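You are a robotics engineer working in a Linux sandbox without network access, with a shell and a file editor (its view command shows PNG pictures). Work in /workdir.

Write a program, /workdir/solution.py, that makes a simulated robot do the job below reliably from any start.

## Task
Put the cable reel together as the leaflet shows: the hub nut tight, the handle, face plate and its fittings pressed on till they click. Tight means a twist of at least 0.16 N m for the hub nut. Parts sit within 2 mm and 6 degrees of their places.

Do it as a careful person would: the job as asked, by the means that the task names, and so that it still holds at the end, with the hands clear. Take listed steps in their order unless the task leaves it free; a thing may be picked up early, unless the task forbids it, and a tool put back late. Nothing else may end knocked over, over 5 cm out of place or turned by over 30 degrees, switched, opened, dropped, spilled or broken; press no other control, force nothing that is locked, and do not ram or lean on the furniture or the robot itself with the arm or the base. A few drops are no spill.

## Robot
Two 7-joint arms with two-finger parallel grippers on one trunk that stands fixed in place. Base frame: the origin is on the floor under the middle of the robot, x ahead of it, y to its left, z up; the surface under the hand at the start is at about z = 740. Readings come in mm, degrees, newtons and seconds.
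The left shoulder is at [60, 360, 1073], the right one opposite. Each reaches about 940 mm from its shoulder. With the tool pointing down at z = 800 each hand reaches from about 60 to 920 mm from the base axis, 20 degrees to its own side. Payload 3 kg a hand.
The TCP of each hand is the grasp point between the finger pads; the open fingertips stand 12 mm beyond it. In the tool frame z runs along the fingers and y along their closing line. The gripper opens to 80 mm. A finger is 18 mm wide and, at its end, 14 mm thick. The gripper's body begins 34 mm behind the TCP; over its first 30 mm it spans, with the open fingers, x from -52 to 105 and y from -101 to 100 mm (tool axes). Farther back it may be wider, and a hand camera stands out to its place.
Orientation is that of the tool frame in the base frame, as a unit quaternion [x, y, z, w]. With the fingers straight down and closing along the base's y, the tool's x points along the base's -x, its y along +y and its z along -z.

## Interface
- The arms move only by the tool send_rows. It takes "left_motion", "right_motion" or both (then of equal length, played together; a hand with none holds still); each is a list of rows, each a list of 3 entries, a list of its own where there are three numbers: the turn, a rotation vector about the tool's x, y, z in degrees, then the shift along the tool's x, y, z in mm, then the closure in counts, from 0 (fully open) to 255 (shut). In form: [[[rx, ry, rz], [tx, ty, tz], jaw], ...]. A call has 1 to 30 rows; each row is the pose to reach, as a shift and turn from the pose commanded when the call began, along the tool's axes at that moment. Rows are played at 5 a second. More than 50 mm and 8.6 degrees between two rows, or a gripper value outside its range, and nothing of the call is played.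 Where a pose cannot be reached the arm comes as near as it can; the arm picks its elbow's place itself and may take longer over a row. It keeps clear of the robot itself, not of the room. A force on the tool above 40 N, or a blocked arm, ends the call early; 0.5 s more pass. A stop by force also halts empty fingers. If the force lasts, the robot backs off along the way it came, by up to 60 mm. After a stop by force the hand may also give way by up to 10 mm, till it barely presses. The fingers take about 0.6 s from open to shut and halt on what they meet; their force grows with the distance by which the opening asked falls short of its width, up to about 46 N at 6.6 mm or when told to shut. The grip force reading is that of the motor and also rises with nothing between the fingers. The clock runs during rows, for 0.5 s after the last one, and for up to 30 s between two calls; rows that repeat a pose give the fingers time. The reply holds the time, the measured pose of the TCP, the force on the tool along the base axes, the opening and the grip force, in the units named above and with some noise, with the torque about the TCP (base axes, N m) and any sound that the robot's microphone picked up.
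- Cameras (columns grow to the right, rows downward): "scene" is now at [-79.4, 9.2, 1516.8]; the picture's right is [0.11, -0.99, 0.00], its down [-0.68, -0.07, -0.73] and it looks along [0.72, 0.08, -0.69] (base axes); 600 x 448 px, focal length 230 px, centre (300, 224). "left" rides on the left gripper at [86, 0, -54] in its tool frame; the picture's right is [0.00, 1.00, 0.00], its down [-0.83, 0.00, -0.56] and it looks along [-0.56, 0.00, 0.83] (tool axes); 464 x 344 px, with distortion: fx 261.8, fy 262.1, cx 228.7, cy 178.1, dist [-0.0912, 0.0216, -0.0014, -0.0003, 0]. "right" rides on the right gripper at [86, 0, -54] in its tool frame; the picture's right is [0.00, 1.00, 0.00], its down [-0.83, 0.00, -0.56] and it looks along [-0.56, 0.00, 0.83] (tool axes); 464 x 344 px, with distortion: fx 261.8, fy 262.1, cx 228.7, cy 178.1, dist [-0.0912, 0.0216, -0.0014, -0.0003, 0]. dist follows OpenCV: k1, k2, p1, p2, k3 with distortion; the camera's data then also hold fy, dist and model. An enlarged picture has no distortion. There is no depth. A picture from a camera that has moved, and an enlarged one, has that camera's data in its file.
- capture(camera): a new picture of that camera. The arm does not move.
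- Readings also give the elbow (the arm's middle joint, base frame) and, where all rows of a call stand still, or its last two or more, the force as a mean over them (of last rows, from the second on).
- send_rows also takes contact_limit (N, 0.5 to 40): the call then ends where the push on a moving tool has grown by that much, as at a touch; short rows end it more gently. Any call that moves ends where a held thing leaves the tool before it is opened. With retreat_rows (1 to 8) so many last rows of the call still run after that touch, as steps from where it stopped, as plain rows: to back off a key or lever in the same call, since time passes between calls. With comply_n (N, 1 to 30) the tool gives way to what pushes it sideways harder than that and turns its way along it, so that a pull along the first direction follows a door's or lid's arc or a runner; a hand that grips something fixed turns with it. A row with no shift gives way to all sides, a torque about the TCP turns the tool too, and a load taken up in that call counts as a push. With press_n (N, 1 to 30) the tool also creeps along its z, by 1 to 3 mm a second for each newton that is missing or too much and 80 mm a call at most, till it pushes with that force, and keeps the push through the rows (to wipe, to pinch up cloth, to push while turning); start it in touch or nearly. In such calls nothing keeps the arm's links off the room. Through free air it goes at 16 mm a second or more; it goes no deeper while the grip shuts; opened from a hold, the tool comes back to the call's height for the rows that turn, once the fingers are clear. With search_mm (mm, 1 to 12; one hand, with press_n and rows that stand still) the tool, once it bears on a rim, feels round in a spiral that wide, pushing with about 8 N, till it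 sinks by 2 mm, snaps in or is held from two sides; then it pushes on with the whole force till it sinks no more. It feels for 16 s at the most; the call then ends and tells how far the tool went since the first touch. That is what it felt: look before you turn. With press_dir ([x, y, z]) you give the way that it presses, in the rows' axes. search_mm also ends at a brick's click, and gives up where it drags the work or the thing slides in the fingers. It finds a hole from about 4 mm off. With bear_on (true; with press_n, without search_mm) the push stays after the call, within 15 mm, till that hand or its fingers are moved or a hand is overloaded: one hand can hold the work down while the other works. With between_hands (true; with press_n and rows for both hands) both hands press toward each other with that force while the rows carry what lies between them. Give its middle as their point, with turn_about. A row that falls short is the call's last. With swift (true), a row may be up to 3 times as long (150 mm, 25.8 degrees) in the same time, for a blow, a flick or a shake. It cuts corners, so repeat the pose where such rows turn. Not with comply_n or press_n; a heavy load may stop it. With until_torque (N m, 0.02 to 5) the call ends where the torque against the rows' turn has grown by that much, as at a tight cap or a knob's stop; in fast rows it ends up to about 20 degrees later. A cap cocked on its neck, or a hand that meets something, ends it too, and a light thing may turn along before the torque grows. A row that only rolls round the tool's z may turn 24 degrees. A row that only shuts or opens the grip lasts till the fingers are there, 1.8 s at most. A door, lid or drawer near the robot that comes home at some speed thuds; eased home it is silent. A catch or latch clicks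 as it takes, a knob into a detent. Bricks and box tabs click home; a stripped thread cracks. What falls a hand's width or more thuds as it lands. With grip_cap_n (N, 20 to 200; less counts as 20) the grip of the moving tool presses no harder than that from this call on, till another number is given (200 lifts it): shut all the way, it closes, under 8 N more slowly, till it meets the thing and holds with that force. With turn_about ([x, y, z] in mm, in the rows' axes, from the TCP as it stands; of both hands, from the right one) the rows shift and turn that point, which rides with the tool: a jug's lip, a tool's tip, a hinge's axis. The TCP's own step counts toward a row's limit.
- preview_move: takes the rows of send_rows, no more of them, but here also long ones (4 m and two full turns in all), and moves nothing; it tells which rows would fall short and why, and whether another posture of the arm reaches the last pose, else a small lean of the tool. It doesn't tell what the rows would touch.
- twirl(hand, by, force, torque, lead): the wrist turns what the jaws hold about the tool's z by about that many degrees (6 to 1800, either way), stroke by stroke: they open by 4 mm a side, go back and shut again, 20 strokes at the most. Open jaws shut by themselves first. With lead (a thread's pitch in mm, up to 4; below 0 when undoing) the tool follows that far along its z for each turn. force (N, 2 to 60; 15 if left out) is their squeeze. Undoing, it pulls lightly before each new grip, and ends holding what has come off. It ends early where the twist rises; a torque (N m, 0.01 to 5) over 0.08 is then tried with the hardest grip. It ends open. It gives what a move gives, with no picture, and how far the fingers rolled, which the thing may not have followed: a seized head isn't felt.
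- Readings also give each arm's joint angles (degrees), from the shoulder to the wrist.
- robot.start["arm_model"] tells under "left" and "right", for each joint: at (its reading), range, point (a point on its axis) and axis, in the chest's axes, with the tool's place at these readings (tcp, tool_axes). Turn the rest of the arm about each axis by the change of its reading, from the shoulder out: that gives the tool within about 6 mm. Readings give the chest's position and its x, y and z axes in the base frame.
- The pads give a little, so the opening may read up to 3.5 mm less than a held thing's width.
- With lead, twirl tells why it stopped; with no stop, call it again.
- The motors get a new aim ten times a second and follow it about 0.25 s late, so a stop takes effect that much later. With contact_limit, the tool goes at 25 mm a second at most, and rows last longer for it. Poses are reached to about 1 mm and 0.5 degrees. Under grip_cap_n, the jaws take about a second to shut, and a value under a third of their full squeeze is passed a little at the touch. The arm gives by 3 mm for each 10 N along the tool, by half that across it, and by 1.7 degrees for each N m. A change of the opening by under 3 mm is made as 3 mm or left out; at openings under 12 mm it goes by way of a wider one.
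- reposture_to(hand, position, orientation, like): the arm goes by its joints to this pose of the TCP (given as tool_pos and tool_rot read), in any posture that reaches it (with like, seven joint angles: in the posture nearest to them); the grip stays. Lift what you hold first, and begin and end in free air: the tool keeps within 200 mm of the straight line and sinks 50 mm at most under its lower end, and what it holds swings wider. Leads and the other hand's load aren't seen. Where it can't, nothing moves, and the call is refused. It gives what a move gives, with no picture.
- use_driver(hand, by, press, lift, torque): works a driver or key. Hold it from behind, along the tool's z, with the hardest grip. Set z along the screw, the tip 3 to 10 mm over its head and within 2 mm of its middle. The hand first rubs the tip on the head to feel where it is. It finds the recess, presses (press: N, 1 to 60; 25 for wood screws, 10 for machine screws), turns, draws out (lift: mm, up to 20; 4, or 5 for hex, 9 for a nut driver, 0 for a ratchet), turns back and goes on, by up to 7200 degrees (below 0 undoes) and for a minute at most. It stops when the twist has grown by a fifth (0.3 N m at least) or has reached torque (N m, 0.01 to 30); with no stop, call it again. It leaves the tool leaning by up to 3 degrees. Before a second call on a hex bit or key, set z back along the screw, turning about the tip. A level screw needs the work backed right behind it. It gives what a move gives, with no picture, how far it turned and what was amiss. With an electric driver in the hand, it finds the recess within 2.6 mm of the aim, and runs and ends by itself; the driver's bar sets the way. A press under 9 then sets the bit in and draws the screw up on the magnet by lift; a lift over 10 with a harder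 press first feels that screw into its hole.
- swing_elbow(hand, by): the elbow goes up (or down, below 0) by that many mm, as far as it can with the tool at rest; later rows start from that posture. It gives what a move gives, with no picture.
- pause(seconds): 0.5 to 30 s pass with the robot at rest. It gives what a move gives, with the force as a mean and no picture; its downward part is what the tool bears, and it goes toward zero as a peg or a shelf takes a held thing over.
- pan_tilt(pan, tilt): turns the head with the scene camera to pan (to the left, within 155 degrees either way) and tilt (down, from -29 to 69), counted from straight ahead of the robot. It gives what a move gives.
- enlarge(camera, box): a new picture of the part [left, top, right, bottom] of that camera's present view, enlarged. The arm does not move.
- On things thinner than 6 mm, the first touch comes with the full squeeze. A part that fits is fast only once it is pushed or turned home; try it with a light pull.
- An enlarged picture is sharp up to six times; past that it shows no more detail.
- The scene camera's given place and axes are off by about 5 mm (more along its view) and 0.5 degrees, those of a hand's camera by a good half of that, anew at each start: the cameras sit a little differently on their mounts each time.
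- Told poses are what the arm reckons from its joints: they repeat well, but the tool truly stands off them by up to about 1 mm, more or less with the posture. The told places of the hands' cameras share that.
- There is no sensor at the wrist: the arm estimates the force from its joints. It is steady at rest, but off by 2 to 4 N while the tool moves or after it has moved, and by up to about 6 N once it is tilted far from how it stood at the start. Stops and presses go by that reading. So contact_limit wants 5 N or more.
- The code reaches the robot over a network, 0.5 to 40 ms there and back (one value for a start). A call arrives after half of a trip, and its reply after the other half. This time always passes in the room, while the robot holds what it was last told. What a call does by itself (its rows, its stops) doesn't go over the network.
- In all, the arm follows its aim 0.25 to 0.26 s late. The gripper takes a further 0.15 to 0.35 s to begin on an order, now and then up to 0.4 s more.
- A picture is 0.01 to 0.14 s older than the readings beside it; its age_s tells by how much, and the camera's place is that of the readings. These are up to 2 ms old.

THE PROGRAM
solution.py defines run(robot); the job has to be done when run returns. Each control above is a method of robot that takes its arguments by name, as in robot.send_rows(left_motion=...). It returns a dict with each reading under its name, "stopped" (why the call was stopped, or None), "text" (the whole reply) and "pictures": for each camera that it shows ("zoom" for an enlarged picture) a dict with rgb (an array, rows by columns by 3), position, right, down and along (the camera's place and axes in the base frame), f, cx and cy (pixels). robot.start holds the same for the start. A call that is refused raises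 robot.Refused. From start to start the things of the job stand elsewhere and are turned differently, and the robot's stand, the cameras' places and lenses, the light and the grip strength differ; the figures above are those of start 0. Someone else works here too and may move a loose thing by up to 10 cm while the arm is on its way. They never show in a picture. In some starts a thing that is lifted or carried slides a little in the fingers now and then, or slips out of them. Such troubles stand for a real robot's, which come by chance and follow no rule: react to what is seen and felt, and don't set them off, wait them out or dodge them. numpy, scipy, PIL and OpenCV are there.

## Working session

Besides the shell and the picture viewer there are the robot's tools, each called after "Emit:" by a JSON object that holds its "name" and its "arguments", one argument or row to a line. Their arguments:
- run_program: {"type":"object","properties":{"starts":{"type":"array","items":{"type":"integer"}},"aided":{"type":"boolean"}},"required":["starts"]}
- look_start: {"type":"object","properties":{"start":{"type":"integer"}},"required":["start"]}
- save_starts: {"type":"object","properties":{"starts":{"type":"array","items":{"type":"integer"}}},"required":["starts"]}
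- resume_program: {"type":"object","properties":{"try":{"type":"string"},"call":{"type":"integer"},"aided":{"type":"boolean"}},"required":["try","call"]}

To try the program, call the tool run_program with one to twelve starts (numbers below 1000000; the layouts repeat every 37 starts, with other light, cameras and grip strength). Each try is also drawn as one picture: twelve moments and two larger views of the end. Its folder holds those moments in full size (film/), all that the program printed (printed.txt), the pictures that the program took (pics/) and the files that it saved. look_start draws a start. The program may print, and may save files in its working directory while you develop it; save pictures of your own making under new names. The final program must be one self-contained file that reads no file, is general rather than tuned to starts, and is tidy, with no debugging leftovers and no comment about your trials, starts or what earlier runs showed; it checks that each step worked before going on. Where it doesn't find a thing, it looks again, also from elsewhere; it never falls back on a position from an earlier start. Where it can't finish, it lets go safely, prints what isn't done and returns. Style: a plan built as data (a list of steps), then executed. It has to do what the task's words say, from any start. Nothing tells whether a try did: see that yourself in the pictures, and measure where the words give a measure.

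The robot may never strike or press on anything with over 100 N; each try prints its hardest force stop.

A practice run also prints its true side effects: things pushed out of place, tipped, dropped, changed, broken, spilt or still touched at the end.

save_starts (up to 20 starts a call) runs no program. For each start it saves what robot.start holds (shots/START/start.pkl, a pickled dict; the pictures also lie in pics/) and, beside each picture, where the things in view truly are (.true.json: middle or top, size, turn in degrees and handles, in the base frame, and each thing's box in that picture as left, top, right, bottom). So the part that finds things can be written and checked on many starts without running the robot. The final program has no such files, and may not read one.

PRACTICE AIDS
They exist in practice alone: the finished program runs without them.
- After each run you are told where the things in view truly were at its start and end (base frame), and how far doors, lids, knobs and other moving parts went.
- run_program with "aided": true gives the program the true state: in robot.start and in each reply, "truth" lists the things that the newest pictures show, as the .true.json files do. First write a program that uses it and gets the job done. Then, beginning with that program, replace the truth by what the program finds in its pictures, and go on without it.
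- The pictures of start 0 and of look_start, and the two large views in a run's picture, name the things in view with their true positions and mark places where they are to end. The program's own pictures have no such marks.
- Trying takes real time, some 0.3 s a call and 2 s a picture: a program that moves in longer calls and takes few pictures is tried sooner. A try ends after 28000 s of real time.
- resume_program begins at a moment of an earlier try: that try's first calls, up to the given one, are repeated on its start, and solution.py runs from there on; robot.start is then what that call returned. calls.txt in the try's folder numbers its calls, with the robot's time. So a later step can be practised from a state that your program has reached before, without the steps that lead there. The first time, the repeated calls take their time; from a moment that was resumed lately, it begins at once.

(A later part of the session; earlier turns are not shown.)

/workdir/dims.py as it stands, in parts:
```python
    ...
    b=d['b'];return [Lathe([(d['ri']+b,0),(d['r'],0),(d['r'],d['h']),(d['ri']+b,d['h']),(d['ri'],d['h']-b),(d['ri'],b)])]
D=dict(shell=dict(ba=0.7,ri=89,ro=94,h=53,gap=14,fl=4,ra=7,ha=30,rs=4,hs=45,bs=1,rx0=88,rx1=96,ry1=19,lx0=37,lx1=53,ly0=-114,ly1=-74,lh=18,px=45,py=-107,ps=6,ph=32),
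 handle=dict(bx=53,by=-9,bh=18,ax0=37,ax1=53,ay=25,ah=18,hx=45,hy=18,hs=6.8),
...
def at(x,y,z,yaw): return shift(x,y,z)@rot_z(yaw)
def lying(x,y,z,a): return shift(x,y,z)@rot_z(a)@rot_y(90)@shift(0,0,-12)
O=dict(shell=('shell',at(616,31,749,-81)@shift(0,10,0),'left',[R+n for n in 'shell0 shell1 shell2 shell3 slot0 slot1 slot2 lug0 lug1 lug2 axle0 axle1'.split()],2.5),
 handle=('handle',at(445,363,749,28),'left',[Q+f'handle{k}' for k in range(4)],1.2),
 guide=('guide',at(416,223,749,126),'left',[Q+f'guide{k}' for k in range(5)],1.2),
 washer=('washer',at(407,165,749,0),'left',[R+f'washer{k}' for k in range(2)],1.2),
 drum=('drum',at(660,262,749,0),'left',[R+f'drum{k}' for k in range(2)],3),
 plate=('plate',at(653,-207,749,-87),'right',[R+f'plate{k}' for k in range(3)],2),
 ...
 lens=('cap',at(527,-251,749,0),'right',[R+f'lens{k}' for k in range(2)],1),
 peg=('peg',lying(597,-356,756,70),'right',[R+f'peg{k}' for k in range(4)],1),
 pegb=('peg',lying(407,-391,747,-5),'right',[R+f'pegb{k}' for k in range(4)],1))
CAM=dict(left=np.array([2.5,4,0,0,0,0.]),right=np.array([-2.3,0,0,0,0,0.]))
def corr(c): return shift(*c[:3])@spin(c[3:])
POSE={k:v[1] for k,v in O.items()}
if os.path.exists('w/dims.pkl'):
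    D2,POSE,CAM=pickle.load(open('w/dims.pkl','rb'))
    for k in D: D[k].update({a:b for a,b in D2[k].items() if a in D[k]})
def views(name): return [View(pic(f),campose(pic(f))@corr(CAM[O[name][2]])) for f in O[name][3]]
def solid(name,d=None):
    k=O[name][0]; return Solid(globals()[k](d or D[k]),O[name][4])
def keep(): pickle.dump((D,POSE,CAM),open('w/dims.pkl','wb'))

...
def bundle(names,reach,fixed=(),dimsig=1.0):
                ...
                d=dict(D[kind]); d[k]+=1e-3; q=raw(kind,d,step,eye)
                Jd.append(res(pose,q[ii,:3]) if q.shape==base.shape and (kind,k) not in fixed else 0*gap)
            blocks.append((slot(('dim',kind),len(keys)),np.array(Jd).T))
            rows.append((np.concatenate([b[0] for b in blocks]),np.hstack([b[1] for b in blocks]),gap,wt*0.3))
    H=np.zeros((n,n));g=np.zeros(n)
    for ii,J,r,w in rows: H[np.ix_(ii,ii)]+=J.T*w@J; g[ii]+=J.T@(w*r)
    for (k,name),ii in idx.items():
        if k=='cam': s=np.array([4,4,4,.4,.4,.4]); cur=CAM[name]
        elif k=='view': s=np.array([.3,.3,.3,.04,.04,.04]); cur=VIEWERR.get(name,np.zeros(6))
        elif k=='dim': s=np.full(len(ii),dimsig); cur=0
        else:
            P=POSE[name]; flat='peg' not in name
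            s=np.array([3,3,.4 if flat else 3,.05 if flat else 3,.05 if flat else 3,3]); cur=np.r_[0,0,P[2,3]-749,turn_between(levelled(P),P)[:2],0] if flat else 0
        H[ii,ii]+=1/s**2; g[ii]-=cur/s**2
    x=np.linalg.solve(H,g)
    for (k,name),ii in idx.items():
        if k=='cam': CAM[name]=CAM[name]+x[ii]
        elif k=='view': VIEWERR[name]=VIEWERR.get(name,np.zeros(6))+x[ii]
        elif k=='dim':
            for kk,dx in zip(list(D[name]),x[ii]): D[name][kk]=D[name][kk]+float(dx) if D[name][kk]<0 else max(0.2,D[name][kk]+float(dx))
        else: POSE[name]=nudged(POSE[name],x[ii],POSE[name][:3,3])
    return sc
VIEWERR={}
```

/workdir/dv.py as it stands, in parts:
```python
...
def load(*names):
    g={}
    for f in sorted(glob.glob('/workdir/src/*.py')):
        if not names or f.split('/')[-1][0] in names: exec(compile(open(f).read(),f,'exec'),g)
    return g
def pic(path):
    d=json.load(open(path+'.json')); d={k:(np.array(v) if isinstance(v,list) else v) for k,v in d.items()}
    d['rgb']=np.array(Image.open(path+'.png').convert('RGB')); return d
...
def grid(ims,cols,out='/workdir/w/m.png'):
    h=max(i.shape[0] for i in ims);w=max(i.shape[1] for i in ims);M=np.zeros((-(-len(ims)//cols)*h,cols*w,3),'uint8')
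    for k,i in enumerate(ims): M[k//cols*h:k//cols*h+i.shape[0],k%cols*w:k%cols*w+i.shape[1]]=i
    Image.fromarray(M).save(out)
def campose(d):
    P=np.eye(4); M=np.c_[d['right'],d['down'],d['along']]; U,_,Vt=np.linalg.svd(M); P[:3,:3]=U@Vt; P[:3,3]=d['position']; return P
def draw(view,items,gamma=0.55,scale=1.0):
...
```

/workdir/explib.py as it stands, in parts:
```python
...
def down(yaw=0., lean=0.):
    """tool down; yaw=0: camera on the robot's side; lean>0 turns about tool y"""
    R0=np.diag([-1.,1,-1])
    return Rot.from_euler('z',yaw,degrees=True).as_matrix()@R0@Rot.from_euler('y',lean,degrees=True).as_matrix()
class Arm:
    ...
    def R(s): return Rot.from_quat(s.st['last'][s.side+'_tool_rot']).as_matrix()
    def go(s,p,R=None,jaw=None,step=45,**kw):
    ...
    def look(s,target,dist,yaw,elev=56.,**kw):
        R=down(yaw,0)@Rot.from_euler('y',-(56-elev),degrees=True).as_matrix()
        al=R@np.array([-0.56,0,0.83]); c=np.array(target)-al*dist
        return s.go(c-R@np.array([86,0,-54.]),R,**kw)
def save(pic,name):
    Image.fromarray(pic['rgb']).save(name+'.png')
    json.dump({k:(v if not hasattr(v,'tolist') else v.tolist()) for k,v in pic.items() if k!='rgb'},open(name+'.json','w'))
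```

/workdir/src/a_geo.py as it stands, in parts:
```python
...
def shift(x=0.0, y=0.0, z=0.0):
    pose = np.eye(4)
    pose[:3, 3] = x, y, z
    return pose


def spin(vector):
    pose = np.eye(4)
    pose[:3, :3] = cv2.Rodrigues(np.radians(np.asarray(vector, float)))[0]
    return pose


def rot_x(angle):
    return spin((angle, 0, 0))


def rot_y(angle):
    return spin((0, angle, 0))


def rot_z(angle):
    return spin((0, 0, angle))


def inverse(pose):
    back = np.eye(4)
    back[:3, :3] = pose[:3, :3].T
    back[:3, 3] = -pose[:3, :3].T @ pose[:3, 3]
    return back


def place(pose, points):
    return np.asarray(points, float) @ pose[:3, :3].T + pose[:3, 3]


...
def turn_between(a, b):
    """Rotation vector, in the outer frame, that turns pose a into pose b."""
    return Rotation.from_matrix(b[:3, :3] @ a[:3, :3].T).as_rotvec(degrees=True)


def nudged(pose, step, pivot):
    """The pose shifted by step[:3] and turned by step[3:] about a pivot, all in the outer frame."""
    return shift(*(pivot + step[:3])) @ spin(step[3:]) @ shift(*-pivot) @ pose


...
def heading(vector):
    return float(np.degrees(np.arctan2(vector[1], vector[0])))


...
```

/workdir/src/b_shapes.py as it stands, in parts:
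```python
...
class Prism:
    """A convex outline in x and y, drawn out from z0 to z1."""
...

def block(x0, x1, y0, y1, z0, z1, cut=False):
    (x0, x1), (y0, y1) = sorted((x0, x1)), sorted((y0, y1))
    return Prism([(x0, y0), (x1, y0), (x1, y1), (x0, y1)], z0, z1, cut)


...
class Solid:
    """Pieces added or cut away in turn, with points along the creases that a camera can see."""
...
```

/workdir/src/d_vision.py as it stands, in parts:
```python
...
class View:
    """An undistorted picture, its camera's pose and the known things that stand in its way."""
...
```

```bash
cd /workdir; cat > /tmp/b.py <<'EOF'
import sys; sys.path.insert(0,'/workdir')
from dv import *
globals().update(load('a'))
import pickle
for s in range(12):
    d=pickle.load(open(f'shots/{s}/start.pkl','rb')); o=[]
    for h in ('left','right'):
        T=shift(*d[h+'_tool_pos']); T[:3,:3]=Rotation.from_quat(d[h+'_tool_rot']).as_matrix(); p=d['pictures'][h]
        M=inverse(T)@campose(p); o.append(f"{np.round(M[:3,3],1)} {np.round(M[:3,2],3)} f{p['f']} c{p['cx']},{p['cy']} k{p['dist'][0]} {p['rgb'].shape[:2]}")
    p=d['pictures']['scene']; print(s,*o,'scene',p['f'],p['rgb'].shape[:2],p['position'],'dist' in p)
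EOF
python3 /tmp/b.py
```

```text
0 [ 86.6  -0.7 -54.5] [-0.562  0.001  0.827] f261.8 c228.7,178.1 k-0.0912 (344, 464) [ 85.4   0.2 -54.4] [-0.562  0.001  0.827] f261.8 c228.7,178.1 k-0.0912 (344, 464) scene 229.9 (448, 600) [ -79.4    9.2 1516.8] False
1 [ 87.   -0.2 -54.7] [-0.562 -0.     0.827] f261.8 c228.7,178.1 k-0.0912 (344, 464) [ 85.4  -0.2 -54.2] [-0.561 -0.001  0.828] f261.8 c228.7,178.1 k-0.0912 (344, 464) scene 308.2 (448, 600) [ -84.    10.  1509.3] False
2 [ 85.9   0.4 -54.4] [-0.56  -0.     0.828] f261.8 c228.7,178.1 k-0.0912 (344, 464) [ 86.8   0.  -54.3] [-0.561  0.001  0.828] f261.8 c228.7,178.1 k-0.0912 (344, 464) scene 257.6 (448, 600) [ -80.5   14.1 1516.1] False
3 [ 86.   -0.7 -54.3] [-0.563 -0.001  0.827] f261.8 c228.7,178.1 k-0.0912 (344, 464) [ 85.7   0.5 -54.5] [-0.562 -0.     0.827] f261.8 c228.7,178.1 k-0.0912 (344, 464) scene 290.0 (448, 600) [ -83.8    7.4 1509.4] False
4 [ 87.1   0.6 -54.5] [-0.563 -0.001  0.826] f261.8 c228.7,178.1 k-0.0912 (344, 464) [ 86.   -1.  -54.2] [-0.563 -0.001  0.826] f261.8 c228.7,178.1 k-0.0912 (344, 464) scene 298.3 (448, 600) [ -74.1    2.6 1527. ] False
5 [ 87.1  -0.2 -54.5] [-0.563  0.     0.826] f261.8 c228.7,178.1 k-0.0912 (344, 464) [ 85.3  -0.7 -54.4] [-0.563  0.001  0.827] f261.8 c228.7,178.1 k-0.0912 (344, 464) scene 299.2 (448, 600) [ -90.2    6.6 1500.6] False
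6 [ 86.2  -0.6 -54.7] [-0.562 -0.001  0.827] f261.8 c228.7,178.1 k-0.0912 (344, 464) [ 85.5   0.4 -54.4] [-0.562  0.     0.827] f261.8 c228.7,178.1 k-0.0912 (344, 464) scene 279.5 (448, 600) [ -84.3   11.5 1509.3] False
7 [ 86.7   0.8 -54.6] [-0.562 -0.001  0.827] f261.8 c228.7,178.1 k-0.0912 (344, 464) [ 86.5  -1.  -54.2] [-0.562 -0.001  0.827] f261.8 c228.7,178.1 k-0.0912 (344, 464) scene 261.1 (448, 600) [ -81.     9.  1513.9] False
8 [ 85.3  -0.4 -54.5] [-0.56  -0.     0.828] f261.8 c228.7,178.1 k-0.0912 (344, 464) [ 86.8   0.6 -54.1] [-0.561 -0.002  0.828] f261.8 c228.7,178.1 k-0.0912 (344, 464) scene 283.7 (448, 600) [ -82.7    2.8 1510.5] False
9 [ 87.1  -0.7 -54.9] [-0.562  0.001  0.827] f261.8 c228.7,178.1 k-0.0912 (344, 464) [ 85.3   0.4 -54.3] [-0.562 -0.     0.827] f261.8 c228.7,178.1 k-0.0912 (344, 464) scene 268.3 (448, 600) [ -85.    -9.  1507.7] False
10 [ 86.7  -0.7 -54.7] [-0.561 -0.001  0.828] f261.8 c228.7,178.1 k-0.0912 (344, 464) [ 85.5  -0.1 -54.2] [-0.562  0.001  0.827] f261.8 c228.7,178.1 k-0.0912 (344, 464) scene 226.6 (448, 600) [ -81.4   17.9 1515.7] False
11 [ 88.   -0.4 -54. ] [-0.564 -0.002  0.826] f261.8 c228.7,178.1 k-0.0912 (344, 464) [ 85.3  -0.2 -54.5] [-0.564 -0.001  0.826] f261.8 c228.7,178.1 k-0.0912 (344, 464) scene 242.2 (448, 600) [-8.500e+01  7.000e-01  1.507e+03] False
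```

```bash
cd /workdir; cat explib.py > solution.py; cat >> solution.py <<'EOF'
def proj(p,X):
    d=np.array(X,float)-p['position']; z=d@p['along']
    return p['cx']+p['f']*(d@p['right'])/z, p['cy']+p['f']*(d@p['down'])/z, z
def run(robot):
    st={'last':robot.start}
    L=Arm(robot,'left',st);Rr=Arm(robot,'right',st)
    r=L.go([450,450,1100],down(0))
    r=Rr.go([450,-400,1100],down(0))
    def snap(A,box,name):
        r=robot.pause(seconds=0.5); st['last']=r
        z=robot.enlarge(camera=A.side,box=box)['pictures']['zoom']; z['tp']=A.p; z['tR']=A.R; z['gap']=r[A.side+'_finger_gap']; z['q']=r[A.side+'_joint angles']; save(z,name)
        print(name,np.round(A.R.T@(z['position']-A.p),2),np.round(A.R.T@z['along'],4),np.round(A.R.T@z['right'],4))
    for A,s in ((L,1),(Rr,-1)):
        A.go([520,s*150,900],down(0,-20))
        for j in (0,200):
            A.go([520,s*150,900],down(0,-20),jaw=j); r=robot.pause(seconds=1)
            g=r[A.side+'_finger_gap']/2
            for t in (-1,1):
                u=229+t*(g+5)*262/100
                snap(A,[u-55,235,u+55,318],f'{A.side}F{j}_{t}')
        A.jaw=0
        k=0
        for yaw,el,dist in [(45,56,150),(45,90,150),(0,90,260),(0,40,150),(0,56,260),(-60,56,150),(-60,85,200),(-120,56,150),(-120,40,200),(-170,56,150),(-170,80,150),(-90,56,150)]:
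            c=[430,-34,770]
            A.look(c,dist,s*yaw,el); 
            h=50*262/dist
            snap(A,[229-h*4/3,178-h,229+h*4/3,178+h],f'{A.side}S{k}'); k+=1
        A.go([450,s*400,1100],down(0))
EOF
```

```text
(no output)
```

Emit:
{"name": "run_program", "arguments": {
  "starts": [11]
}}

```text
start 11: the program ran to its end; ended at 105 s after 102 calls; force stops 0; side effects: none; picture: runs/007_start11/film.png
truly, at the start (base frame, mm): reel shell middle [616.0, 31.0, 775.0], turned -81.0 degrees; lead guide middle [416.0, 223.0, 770.0], turned 126.0 degrees; nylon washer middle [407.0, 165.0, 753.0], turned 158.0 degrees; nylon washer middle [415.0, 100.0, 753.0], turned -90.0 degrees; winding drum middle [660.0, 262.0, 768.0], turned 66.0 degrees; carrying handle middle [445.0, 363.0, 758.0], turned 28.0 degrees; hub nut middle [364.0, -6.0, 753.0], turned 78.0 degrees; face plate middle [653.0, -207.0, 762.0], turned -87.0 degrees; socket module middle [430.0, -34.0, 761.0], turned -90.0 degrees; reset cap middle [516.0, -130.0, 754.0], turned 53.0 degrees; pilot lens middle [527.0, -251.0, 754.0], turned -156.0 degrees; winding peg middle [597.0, -356.0, 756.0], turned -9.0 degrees; grey work board middle [550.0, 20.0, 744.0], turned -90.0 degrees; lifeboat middle [525.0, -530.0, 746.0], turned -90.0 degrees; reel leaflet middle [916.0, 68.0, 873.0], turned -92.0 degrees; cabin block middle [625.0, -535.0, 747.0], turned -90.0 degrees
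truly, at the end (base frame, mm): reel shell middle [616.0, 31.0, 775.0], turned -81.0 degrees; lead guide middle [416.0, 223.0, 770.0], turned 126.0 degrees; nylon washer middle [407.0, 165.0, 753.0], turned 158.0 degrees; nylon washer middle [415.0, 100.0, 753.0], turned -90.0 degrees; winding drum middle [660.0, 262.0, 768.0], turned 66.0 degrees; carrying handle middle [445.0, 363.0, 758.0], turned 28.0 degrees; hub nut middle [364.0, -6.0, 753.0], turned 78.0 degrees; face plate middle [653.0, -207.0, 762.0], turned -87.0 degrees; socket module middle [430.0, -34.0, 761.0], turned -90.0 degrees; reset cap middle [516.0, -130.0, 754.0], turned 53.0 degrees; pilot lens middle [527.0, -251.0, 754.0], turned -156.0 degrees; winding peg middle [354.0, 78.0, 747.0], turned 166.0 degrees; winding peg middle [597.0, -356.0, 756.0], turned -9.0 degrees; winding peg middle [407.0, -391.0, 747.0], turned -6.0 degrees; lifeboat middle [525.0, -530.0, 746.0], turned -90.0 degrees; lifeboat middle [525.0, -600.0, 746.0], turned -90.0 degrees
652 -0.0012  0.825 ] [-5.0e-04  1.0e+00  1.1e-03]
leftS0 [ 88.15   0.23 -53.83] [-0.5631 -0.0019  0.8264] [-2.3e-03  1.0e+00  7.0e-04]
leftS1 [ 88.09   0.13 -53.5 ] [-0.5628 -0.0018  0.8266] [-2.4e-03  1.0e+00  5.0e-04]
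leftS2 [ 87.82  -0.52 -53.46] [-0.5641 -0.001   0.8258] [-1.4e-03  1.0e+00  2.0e-04]
leftS3 [ 87.57  -0.52 -54.01] [-0.564  -0.0019  0.8258] [-2.4e-03  1.0e+00  7.0e-04]
leftS4 [ 87.68  -0.47 -54.12] [-5.623e-01 -1.000e-04  8.268e-01] [-1.4e-03  1.0e+00 -9.0e-04]
leftS5 [ 87.1   -1.18 -53.68] [-5.633e-01 -2.000e-04  8.263e-01] [-1.6e-03  1.0e+00 -8.0e-04]
leftS6 [ 87.23  -0.97 -53.87] [-0.5631  0.002   0.8265] [-0.0013  1.     -0.0032]
leftS7 [ 8.637e+01 -6.000e-02 -5.369e+01] [-5.616e-01  2.000e-04  8.274e-01] [-0.0033  0.9999 -0.0025]
leftS8 [ 86.37  -0.43 -53.34] [-5.625e-01  1.000e-04  8.268e-01] [-0.0019  0.9999 -0.0013]
leftS9 [ 86.52   0.56 -53.97] [-5.612e-01  1.000e-04  8.277e-01] [-0.0019  1.     -0.0014]
leftS10 [ 86.71   0.32 -54.02] [-0.5613  0.0009  0.8276] [-0.0023  0.9999 -0.0027]
leftS11 [ 86.6   -0.89 -54.1 ] [-5.619e-01 -1.000e-04  8.272e-01] [-0.0015  1.     -0.001 ]
rightF0_-1 [ 85.26  -0.43 -54.3 ] [-0.5627 -0.0014  0.8266] [-7.e-04  1.e+00  1.e-03]
rightF0_1 [ 85.26  -0.43 -54.3 ] [-0.5627 -0.0014  0.8267] [-8.0e-04  1.0e+00  1.1e-03]
rightF200_-1 [ 85.21  -0.35 -53.97] [-0.5638 -0.0015  0.826 ] [-1.3e-03  1.0e+00  8.0e-04]
rightF200_1 [ 85.21  -0.25 -53.97] [-0.5638 -0.0015  0.8259] [-1.3e-03  1.0e+00  7.0e-04]
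rightS0 [ 85.59   0.69 -54.29] [-5.640e-01  3.000e-04  8.258e-01] [-8.e-04  1.e+00 -9.e-04]
rightS1 [ 85.69   0.33 -54.66] [-0.5639  0.0013  0.8259] [-1.0e-04  1.0e+00 -1.7e-03]
rightS2 [ 85.41  -0.31 -54.86] [-0.5636  0.0009  0.8261] [-0.0013  1.     -0.0019]
rightS3 [ 85.5   -0.28 -54.14] [-0.5641 -0.0018  0.8258] [-0.0031  1.      0.    ]
rightS4 [ 85.38  -0.37 -54.44] [-0.5635 -0.0012  0.8261] [-0.0021  1.      0.    ]
rightS5 [ 85.85  -0.69 -54.19] [-0.5615 -0.0028  0.8275] [-0.003   1.      0.0014]
rightS6 [ 86.32  -0.96 -54.55] [-5.623e-01 -5.000e-04  8.268e-01] [-1.3e-03  1.0e+00 -2.0e-04]
rightS7 [ 86.73  -0.68 -54.15] [-0.5619 -0.0032  0.8273] [-0.0023  1.      0.0024]
rightS8 [ 87.09  -0.57 -54.55] [-0.5625 -0.0023  0.8268] [-0.0012  1.0001  0.002 ]
rightS9 [ 86.82   0.11 -54.46] [-0.5599 -0.0017  0.8285] [-2.e-03  1.e+00  8.e-04]
rightS10 [ 86.93  -0.2  -54.39] [-0.5601  0.0016  0.8283] [-7.0e-04  1.0e+00 -2.3e-03]
rightS11 [ 86.51  -1.1  -54.31] [-0.5624 -0.0027  0.8268] [-0.002   1.      0.0019]
```

```bash
cd /workdir; grep -E '^(left|right)[FS]|^go' runs/007_start11/printed.txt | cut -c1-150
```

```text
leftF0_-1 [ 87.62  -0.24 -53.67] [-0.5651 -0.0019  0.8251] [-0.0011  1.      0.0017]
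leftF0_1 [ 8.762e+01 -5.000e-02 -5.367e+01] [-0.5651 -0.0033  0.8251] [-0.003  1.     0.002]
leftF200_-1 [ 88.05  -0.68 -53.93] [-0.5652 -0.0012  0.825 ] [-5.0e-04  1.0e+00  1.1e-03]
leftF200_1 [ 88.05  -0.68 -53.93] [-0.5652 -0.0012  0.825 ] [-5.0e-04  1.0e+00  1.1e-03]
leftS0 [ 88.15   0.23 -53.83] [-0.5631 -0.0019  0.8264] [-2.3e-03  1.0e+00  7.0e-04]
leftS1 [ 88.09   0.13 -53.5 ] [-0.5628 -0.0018  0.8266] [-2.4e-03  1.0e+00  5.0e-04]
leftS2 [ 87.82  -0.52 -53.46] [-0.5641 -0.001   0.8258] [-1.4e-03  1.0e+00  2.0e-04]
leftS3 [ 87.57  -0.52 -54.01] [-0.564  -0.0019  0.8258] [-2.4e-03  1.0e+00  7.0e-04]
leftS4 [ 87.68  -0.47 -54.12] [-5.623e-01 -1.000e-04  8.268e-01] [-1.4e-03  1.0e+00 -9.0e-04]
leftS5 [ 87.1   -1.18 -53.68] [-5.633e-01 -2.000e-04  8.263e-01] [-1.6e-03  1.0e+00 -8.0e-04]
leftS6 [ 87.23  -0.97 -53.87] [-0.5631  0.002   0.8265] [-0.0013  1.     -0.0032]
leftS7 [ 8.637e+01 -6.000e-02 -5.369e+01] [-5.616e-01  2.000e-04  8.274e-01] [-0.0033  0.9999 -0.0025]
leftS8 [ 86.37  -0.43 -53.34] [-5.625e-01  1.000e-04  8.268e-01] [-0.0019  0.9999 -0.0013]
leftS9 [ 86.52   0.56 -53.97] [-5.612e-01  1.000e-04  8.277e-01] [-0.0019  1.     -0.0014]
leftS10 [ 86.71   0.32 -54.02] [-0.5613  0.0009  0.8276] [-0.0023  0.9999 -0.0027]
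leftS11 [ 86.6   -0.89 -54.1 ] [-5.619e-01 -1.000e-04  8.272e-01] [-0.0015  1.     -0.001 ]
rightF0_-1 [ 85.26  -0.43 -54.3 ] [-0.5627 -0.0014  0.8266] [-7.e-04  1.e+00  1.e-03]
rightF0_1 [ 85.26  -0.43 -54.3 ] [-0.5627 -0.0014  0.8267] [-8.0e-04  1.0e+00  1.1e-03]
rightF200_-1 [ 85.21  -0.35 -53.97] [-0.5638 -0.0015  0.826 ] [-1.3e-03  1.0e+00  8.0e-04]
rightF200_1 [ 85.21  -0.25 -53.97] [-0.5638 -0.0015  0.8259] [-1.3e-03  1.0e+00  7.0e-04]
rightS0 [ 85.59   0.69 -54.29] [-5.640e-01  3.000e-04  8.258e-01] [-8.e-04  1.e+00 -9.e-04]
rightS1 [ 85.69   0.33 -54.66] [-0.5639  0.0013  0.8259] [-1.0e-04  1.0e+00 -1.7e-03]
rightS2 [ 85.41  -0.31 -54.86] [-0.5636  0.0009  0.8261] [-0.0013  1.     -0.0019]
rightS3 [ 85.5   -0.28 -54.14] [-0.5641 -0.0018  0.8258] [-0.0031  1.      0.    ]
rightS4 [ 85.38  -0.37 -54.44] [-0.5635 -0.0012  0.8261] [-0.0021  1.      0.    ]
rightS5 [ 85.85  -0.69 -54.19] [-0.5615 -0.0028  0.8275] [-0.003   1.      0.0014]
rightS6 [ 86.32  -0.96 -54.55] [-5.623e-01 -5.000e-04  8.268e-01] [-1.3e-03  1.0e+00 -2.0e-04]
rightS7 [ 86.73  -0.68 -54.15] [-0.5619 -0.0032  0.8273] [-0.0023  1.      0.0024]
rightS8 [ 87.09  -0.57 -54.55] [-0.5625 -0.0023  0.8268] [-0.0012  1.0001  0.002 ]
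rightS9 [ 86.82   0.11 -54.46] [-0.5599 -0.0017  0.8285] [-2.e-03  1.e+00  8.e-04]
rightS10 [ 86.93  -0.2  -54.39] [-0.5601  0.0016  0.8283] [-7.0e-04  1.0e+00 -2.3e-03]
rightS11 [ 86.51  -1.1  -54.31] [-0.5624 -0.0027  0.8268] [-0.002   1.      0.0019]
```

```bash
cd /workdir; cat > /tmp/b.py <<'EOF'
import sys; sys.path.insert(0,'/workdir')
from dims import *
from scipy.optimize import least_squares
np.set_printoptions(suppress=True,linewidth=200,precision=2)
S=solid('socket'); R7='runs/007_start11/'
NOM=shift(86.3,0,-54.3)@spin((0,-34.2,0))@rot_z(90)
print(NOM)
for h in ('left','right'):
    C=[];T=[];M=[]
    for k in range(12):
        d=pic(R7+f'{h}S{k}'); c=campose(d); t=shift(*d['tp']); t[:3,:3]=d['tR']
        v=View(d,c@corr(CAM[h])); f=fit(S,POSE['socket'],[v],[3,3,3,1,1,1],3); f=fit(S,f.pose,[v],[30,30,30,10,10,10],.5)
        C.append(c);T.append(t);M.append(inverse(v.pose)@f.pose)
    for name,A,X0 in (('cam',C,np.eye(4)),('tool',T,NOM)):
        def res(x):
            P=nudged(POSE['socket'],x[6:12],POSE['socket'][:3,3]); r=[]
            for a,m in zip(A,M):
                mm=m.copy(); top=(0,0,24); ctr=place(m,top); mm[:3,3]+=ctr*x[12]
                W=a@X0@corr(x[:6])@mm; r.append(np.r_[place(W,top)-place(P,top),turn_between(P,W)*2])
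            return np.concatenate(r)
        o=least_squares(res,np.zeros(13)); r=o.fun.reshape(-1,6)
        print(h,name,o.x[:12],'scale',round(o.x[12],4),'rms',np.sqrt((r**2).mean(0)))
        print(r[:,:3].T)
EOF
python3 /tmp/b.py
```

```text
[[  0.    -0.83  -0.56  86.3 ]
 [  1.     0.     0.     0.  ]
 [  0.    -0.56   0.83 -54.3 ]
 [  0.     0.     0.     1.  ]]
left cam [ 1.59  5.16  0.27  0.2   0.15 -0.46 -1.44 -0.45  1.15 -0.1  -0.14  0.7 ] scale -0.0125 rms [0.2  0.2  0.18 0.55 1.29 0.24]
[[-0.26  0.1   0.01  0.26  0.02 -0.47  0.24 -0.08  0.02 -0.07  0.23 -0.01]
 [-0.13  0.01  0.48 -0.33  0.17 -0.28  0.    0.05  0.06  0.02 -0.09  0.03]
 [ 0.37 -0.07  0.06  0.08  0.04 -0.03 -0.02  0.05 -0.32 -0.18 -0.22  0.24]]
left tool [ 1.42  4.04  0.35  0.17  0.16 -0.44 -1.    0.16  0.93 -0.08 -0.06  0.8 ] scale -0.0128 rms [0.19 0.21 0.18 0.55 1.33 0.25]
[[-0.09  0.15 -0.34  0.08  0.03 -0.1   0.08 -0.27  0.29 -0.18  0.04  0.3 ]
 [-0.19 -0.05  0.56 -0.24 -0.03 -0.14 -0.16  0.09  0.07  0.19 -0.07 -0.05]
 [ 0.33 -0.24  0.12 -0.16 -0.18  0.06 -0.01  0.32 -0.03 -0.16 -0.11  0.06]]
right cam [-1.8   1.98 -0.79  0.06 -0.29 -0.21  0.06 -0.05  0.57  0.15 -0.01 -0.07] scale -0.0118 rms [0.13 0.18 0.34 0.79 1.06 0.26]
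[[ 0.08  0.13  0.09  0.03 -0.01 -0.07 -0.19 -0.21  0.19 -0.15 -0.04  0.15]
 [ 0.15  0.14  0.1  -0.12 -0.11 -0.14 -0.17  0.43 -0.12  0.02  0.01 -0.21]
 [ 0.47 -0.02 -0.27  0.37  0.18  0.3   0.27 -0.78 -0.28 -0.2  -0.01 -0.05]]
right tool [-2.04  2.08 -0.62  0.04 -0.26 -0.25 -1.08  0.19  0.59  0.16  0.09  0.09] scale -0.0131 rms [0.13 0.13 0.27 0.76 1.06 0.24]
[[-0.07  0.14 -0.14  0.17 -0.13  0.09  0.09 -0.26  0.1   0.03  0.08 -0.09]
 [-0.1   0.03 -0.15  0.04  0.23 -0.11  0.04  0.19 -0.11 -0.03  0.14 -0.17]
 [ 0.36  0.02 -0.1   0.14 -0.    0.55  0.11 -0.52 -0.22 -0.06 -0.26 -0.02]]
```

```bash
cd /workdir; cat > /tmp/b.py <<'EOF'
import sys; sys.path.insert(0,'/workdir')
from dims import *
R7='runs/007_start11/'
NOM=shift(86.3,0,-54.3)@spin((0,-34.2,0))@rot_z(90)
X=dict(left=NOM@corr([1.42,4.04,0.35,0.17,0.16,-0.44]),right=NOM@corr([-2.04,2.08,-0.62,0.04,-0.26,-0.25]))
ims=[]
for h,n in (('left','F0_-1'),('right','F0_1'),('left','F200_1'),('right','F200_-1')):
    d=pic(R7+h+n); g=d['gap']/2; v=View(d,X[h])
    S=Solid([block(-9,9,s*g,s*(g+9),-10,12) for s in (-1,1)],1.5)
    ims.append(draw(v,[(S,np.eye(4))],gamma=0.45,scale=1.6))
grid(ims,2)
EOF
python3 /tmp/b.py
```

```text
(no output)
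```

View /workdir/w/m.png

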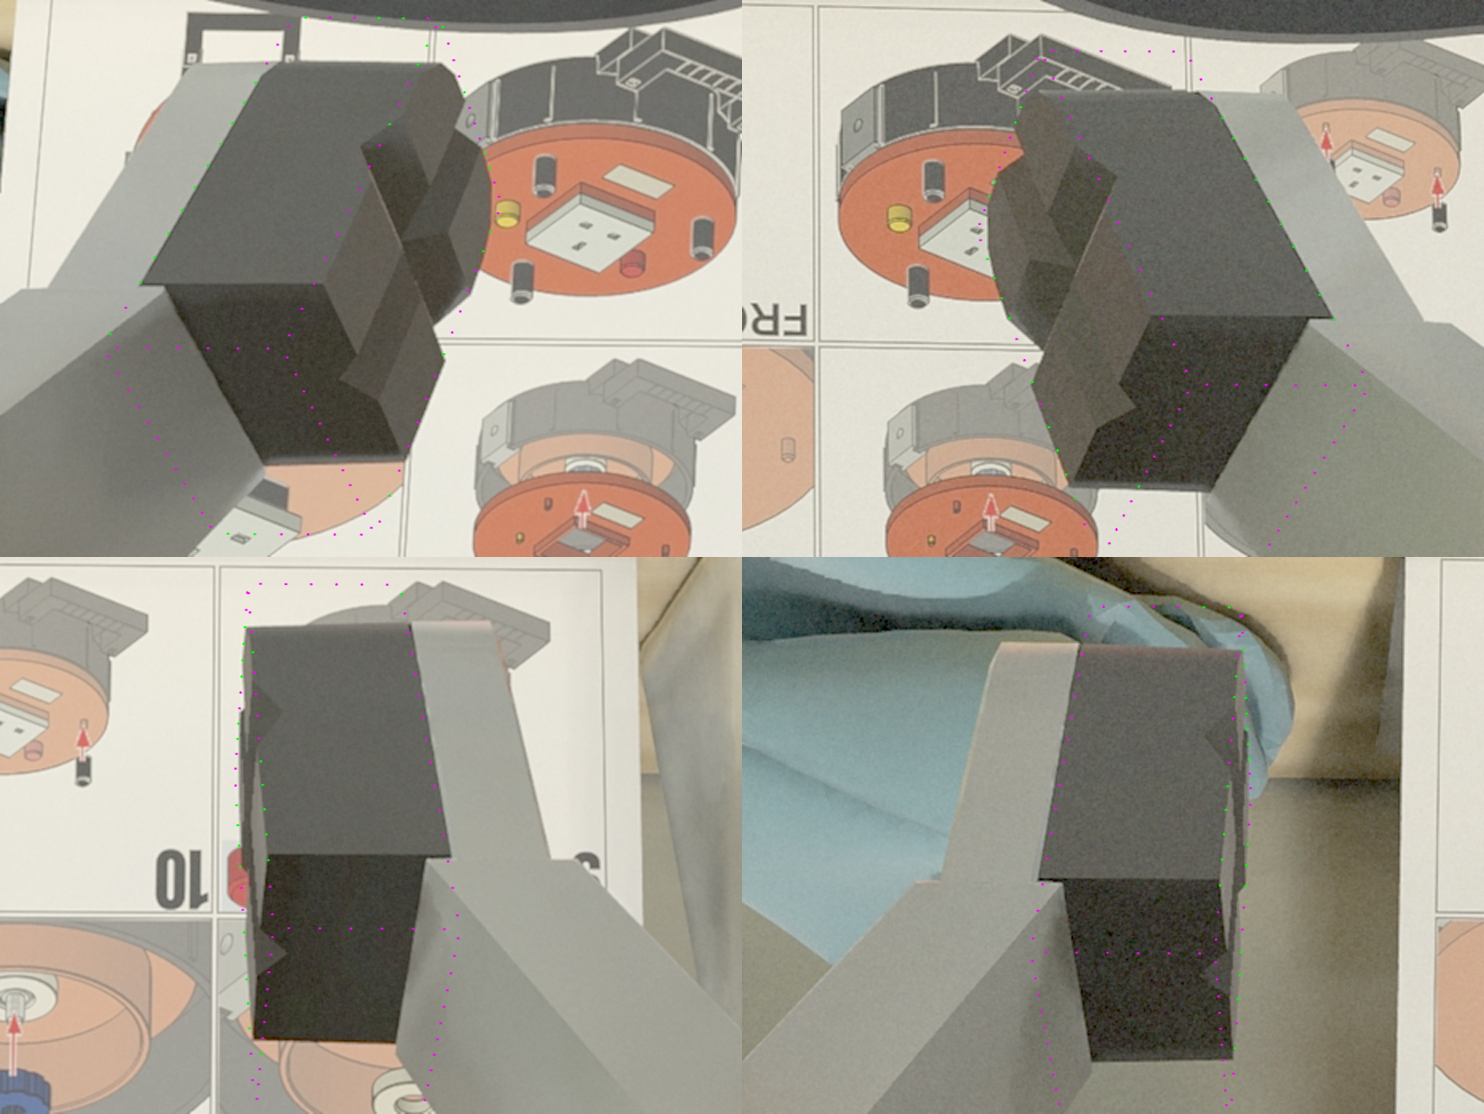

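```bash
cd /workdir; python3 - <<'EOF'
s=open('src/b_shapes.py').read()
s=s.replace('''def block(x0''','''class Posed:
    """A piece set at another pose."""

    def __init__(self, piece, pose):
        self.piece, self.pose, self.back, self.cut = piece, pose, inverse(pose), piece.cut

    def depth(self, points):
        return self.piece.depth(place(self.back, points))

    def moved(self, lines):
        return np.c_[place(self.pose, lines[:, :3]), lines[:, 3:] @ self.pose[:3, :3].T]

    def edges(self, step):
        return self.moved(self.piece.edges(step))

    def contours(self, eye, step):
        return self.moved(self.piece.contours(place(self.back, eye), step))


def block(x0''',1)
open('src/b_shapes.py','w').write(s)
s=open('dims.py').read()
s=s.replace("D=dict(shell","""def finger(d,gap):
    P=[]
    def outline(w): return [(-w,d['z0']),(w,d['z0']),(w,d['c1']),(d['c2'],d['tip']),(-d['c2'],d['tip']),(-w,d['c1'])]
    for a in (0,180):
        F=rot_z(a)@shift(0,-gap/2-d['y0'],0)@rot_x(90)
        P+=[Posed(Prism(outline(d['w']),0,d['t']),F),Posed(Prism(outline(d['w2']),d['t'],d['t2']),F)]
        G=rot_z(a)@shift(0,gap/2+d['y0'],0)
        P+=[Posed(Prism([(-d['g1'],0),(d['g1'],0),(0,d['gd1'])],d['z0'],d['tip'],True),G)]
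        P+=[Posed(Prism([(-d['g2'],0),(d['g2'],0),(0,d['gd2'])],-d['w'],d['w'],True),G@shift(0,0,d['gz'])@rot_y(90))]
    return P
GAP=[80]
def fing(d): return finger(d,GAP[0])
D=dict(fing=dict(z0=-6,c1=9,c2=6.5,tip=12,y0=0.2,w=9,w2=8.6,t=9,t2=14,g1=2.2,gd1=1.5,g2=2.5,gd2=1.8,gz=3),shell""")
s=s.replace("lying(597,-356,756,70)","lying(597,-356,756,70)").replace("CAM=dict(left=np.array([2.5,4,0,0,0,0.]),right=np.array([-2.3,0,0,0,0,0.]))","""CAM=dict(left=np.array([1.42,4.04,0.35,0.17,0.16,-0.44]),right=np.array([-2.04,2.08,-0.62,0.04,-0.26,-0.25]))
R7='runs/007_start11/'
NOM=shift(86.3,0,-54.3)@spin((0,-34.2,0))@rot_z(90)
for h in ('left','right'):
    O['sock'+h]=('socket',at(430,-34,749.5,-90),h,[R7+f'{h}S{k}' for k in range(12)],1.2)
    for j in (0,200): O[f'F{h}{j}']=('fing',np.eye(4),h,[R7+f'{h}F{j}_{t}' for t in (-1,1)],0.8)
def vpose(name,d):
    if O[name][0]=='fing': return NOM
    if 'tp' in d: t=shift(*d['tp']); t[:3,:3]=d['tR']; return t@NOM
    return campose(d)""")
s=s.replace("campose(pic(f))@corr(CAM[O[name][2]])","vpose(name,pic(f))@corr(CAM[O[name][2]])")
s=s.replace("    k=O[name][0]; return","    k=O[name][0]; GAP[0]=pic(O[name][3][0]).get('gap',0); return")
s=s.replace("s=np.array([.3,.3,.3,.04,.04,.04]);","s=np.array([.3,.3,.3,.06,.06,.06])*(0.01 if 'F' in name else 1 if '007' in name else 2);")
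s=s.replace("if flat else 0\n","if flat else 0\n            if name[0]=='F': s=np.full(6,1e-4); cur=0\n").replace("P[2,3]-749,","P[2,3]-749.5,")
s=s.replace("D2,POSE,CAM=pickle.load(open('w/dims.pkl','rb'))","D2,P2,CAM=pickle.load(open('w/dims.pkl','rb')); POSE.update(P2)").replace("for a,b in D2[k].items()","for a,b in D2.get(k,{}).items()")
s=s.replace("D[name][kk]<0 else","D[name][kk]<0 or kk=='y0' else")
open('dims.py','w').write(s)
EOF
cat > /tmp/a.py <<'EOF'
import sys; sys.path.insert(0,'/workdir')
from dims import *
np.set_printoptions(suppress=True,linewidth=200,precision=2)
CAM.update(left=np.array([1.42,4.04,0.35,0.17,0.16,-0.44]),right=np.array([-2.04,2.08,-0.62,0.04,-0.26,-0.25]))
D['peg'].update(b=1.2,hole=3.5); D['cap']['r']=8; D['socket'].update(w=58.8,b=50); D['plate']['r']=94;D['washer']['c']=.4;D['shell']['ba']=.7
for n,x,y,z,a in (('peg',597,-356,756,70),('pegb',407,-391,747,-5)):
    fs=[fit(solid(n),lying(x,y,z,a+t),views(n),[3,3,1,2,2,10],2.5) for t in (0,180)]; print(n,[f.score for f in fs]); POSE[n]=max(fs,key=lambda f:f.score).pose
FX=[('cap','r'),('plate','r'),('shell','ro'),('washer','ro'),('peg','r'),('fing','tip'),('guide','y')]
D['shell']['ro']=94
for r in [1.5,1,1,1,.7,.7,.7,.5,.5,.5,.4,.4,.3,.3]: sc=bundle(list(O),r,FX+([(k,a) for k in D for a in D[k] if abs(D[k][a])<1.5] if r>.6 else []),dimsig=.5)
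print(sc,CAM)
for k in D: print(k,{a:round(b,2) for a,b in D[k].items()})
for k in POSE: print(k,np.round(POSE[k][:3,3],1),round(heading(POSE[k][:3,0]),1),end=';')
keep()
ims=[]
for n,ks in dict(shell=[0,4,5,7,8,9,10],handle=[0,2],drum=[0],plate=[0,2],Fleft0=[0],Fright200=[0],peg=[1,3]).items():
    V=views(n)
    for k in ks:
        v=V[k]; v.pose=v.pose@corr(VIEWERR[O[n][3][k]]); ims.append(draw(v,[(solid(n),POSE[n])]))
grid(ims,4)
EOF
time python3 /tmp/a.py
```

```text
peg [0.46365578991374623, 0.38839101736245724]
pegb [0.577472870708944, 0.5028948949105818]
{'shell': [0.71, 0.73, 0.69, 0.65, 0.63, 0.69, 0.63, 0.67, 0.64, 0.69, 0.62, 0.73], 'handle': [0.6, 0.62, 0.68, 0.58], 'guide': [0.68, 0.92, 0.83, 0.82, 0.73], 'washer': [0.81, 0.75], 'drum': [0.74, 0.73], 'plate': [0.73, 0.72, 0.77], 'socket': [0.9, 0.86, 0.93], 'cap': [0.76, 0.97], 'lens': [0.8, 0.97], 'peg': [0.75, 0.76, 0.78, 0.73], 'pegb': [0.73, 0.69, 0.8, 0.75], 'sockleft': [0.73, 0.9, 0.91, 0.84, 0.82, 0.7, 0.92, 0.67, 0.82, 0.69, 0.81, 0.71], 'Fleft0': [0.68, 0.52], 'Fleft200': [0.67, 0.55], 'sockright': [0.82, 0.89, 0.9, 0.87, 0.9, 0.7, 0.91, 0.69, 0.82, 0.74, 0.86, 0.75], 'Fright0': [0.61, 0.44], 'Fright200': [0.59, 0.56]} {'left': array([ 2.04,  3.63,  0.53,  0.13, -0.07, -0.02]), 'right': array([-2.07,  1.6 , -0.56, -0.03, -0.25, -0.38])}
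fing {'z0': -5.42, 'c1': 9.63, 'c2': 5.44, 'tip': 12.0, 'y0': -0.05, 'w': 8.73, 'w2': 8.78, 't': 9.49, 't2': 14.34, 'g1': 2.23, 'gd1': 1.57, 'g2': 2.23, 'gd2': 1.56, 'gz': 3.43}
shell {'ba': 0.83, 'ri': 88.96, 'ro': 94.0, 'h': 52.06, 'gap': 14.08, 'fl': 8.32, 'ra': 6.96, 'ha': 30.85, 'rs': 3.93, 'hs': 45.24, 'bs': 1.0, 'rx0': 86.0, 'rx1': 93.95, 'ry1': 19.97, 'lx0': 36.16, 'lx1': 53.58, 'ly0': -112.77, 'ly1': -73.02, 'lh': 15.78, 'px': 45.19, 'py': -105.1, 'ps': 5.92, 'ph': 30.66}
handle {'bx': 52.4, 'by': -9.32, 'bh': 16.2, 'ax0': 37.13, 'ax1': 52.96, 'ay': 24.34, 'ah': 17.1, 'hx': 45.17, 'hy': 17.38, 'hs': 6.92}
guide {'x': 8.54, 'y': 19.01, 'h': 42.02, 'gx': 4.45, 'gy': 13.58}
washer {'ri': 7.41, 'ro': 17.99, 'h': 7.96, 'b': 1.03, 'c': 0.49}
drum {'hole': 7.44, 'rf': 77.54, 'hf': 4.11, 'ri': 54.0, 'ro': 57.98, 'h': 36.38, 'rh': 13.74, 'hh': 8.33}
plate {'z': 6.0, 'rs': 88.0, 'r': 94.0, 'h': 15.89, 'fo': 58.46, 'fh': 23.96, 'fi': 51.74, 'pr': 2.94, 'ph': 25.15, 'pR': 73.51, 'cr': 2.8, 'ch': 22.94, 'cx': 50.32, 'cy': 22.09, 'lx': 22.29, 'ly0': -62.42, 'ly1': -42.03}
socket {'w': 58.89, 'z': 15.96, 'h': 23.3, 'b': 50.08, 'ex': 2.57, 'ey0': 6.5, 'ey1': 15.66, 'lx0': 7.34, 'lx1': 14.99, 'ly0': -13.8, 'ly1': -8.62}
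cap {'r': 8.0, 'h': 10.89, 'b': 1.21}
peg {'r': 7.01, 'h': 24.08, 'b': 1.19, 'hole': 4.02}
nut {'r': 15.5, 'h': 15, 'ri': 4.2, 'b': 1}
shell [623.9  32.3 749.5] -80.7;handle [443.4 362.8 749.4] 28.4;guide [415.3 222.3 749.6] 126.4;washer [405.6 164.2 749.5] 0.0;drum [658.9 260.8 749.6] -0.4;plate [ 654.4 -207.3  749.7] -87.3;socket [431.4 -34.3 749.8] -89.8;cap [ 517.5 -130.5  749.4] 0.0;lens [ 528.2 -251.6  749.5] -0.0;peg [ 594.4 -368.1  755.5] -30.0;pegb [ 396.3 -390.1  746.9] -85.7;sockleft [430.2 -34.1 750.3] -89.6;Fleft0 [-0.  0. -0.] 0.0;Fleft200 [-0. -0.  0.] -0.0;sockright [430.3 -34.1 750. ] -89.7;Fright0 [ 0. -0. -0.] -0.0;Fright200 [-0.  0.  0.] 0.0;
real	1m3.936s
user	1m4.720s
sys	0m0.447s
```

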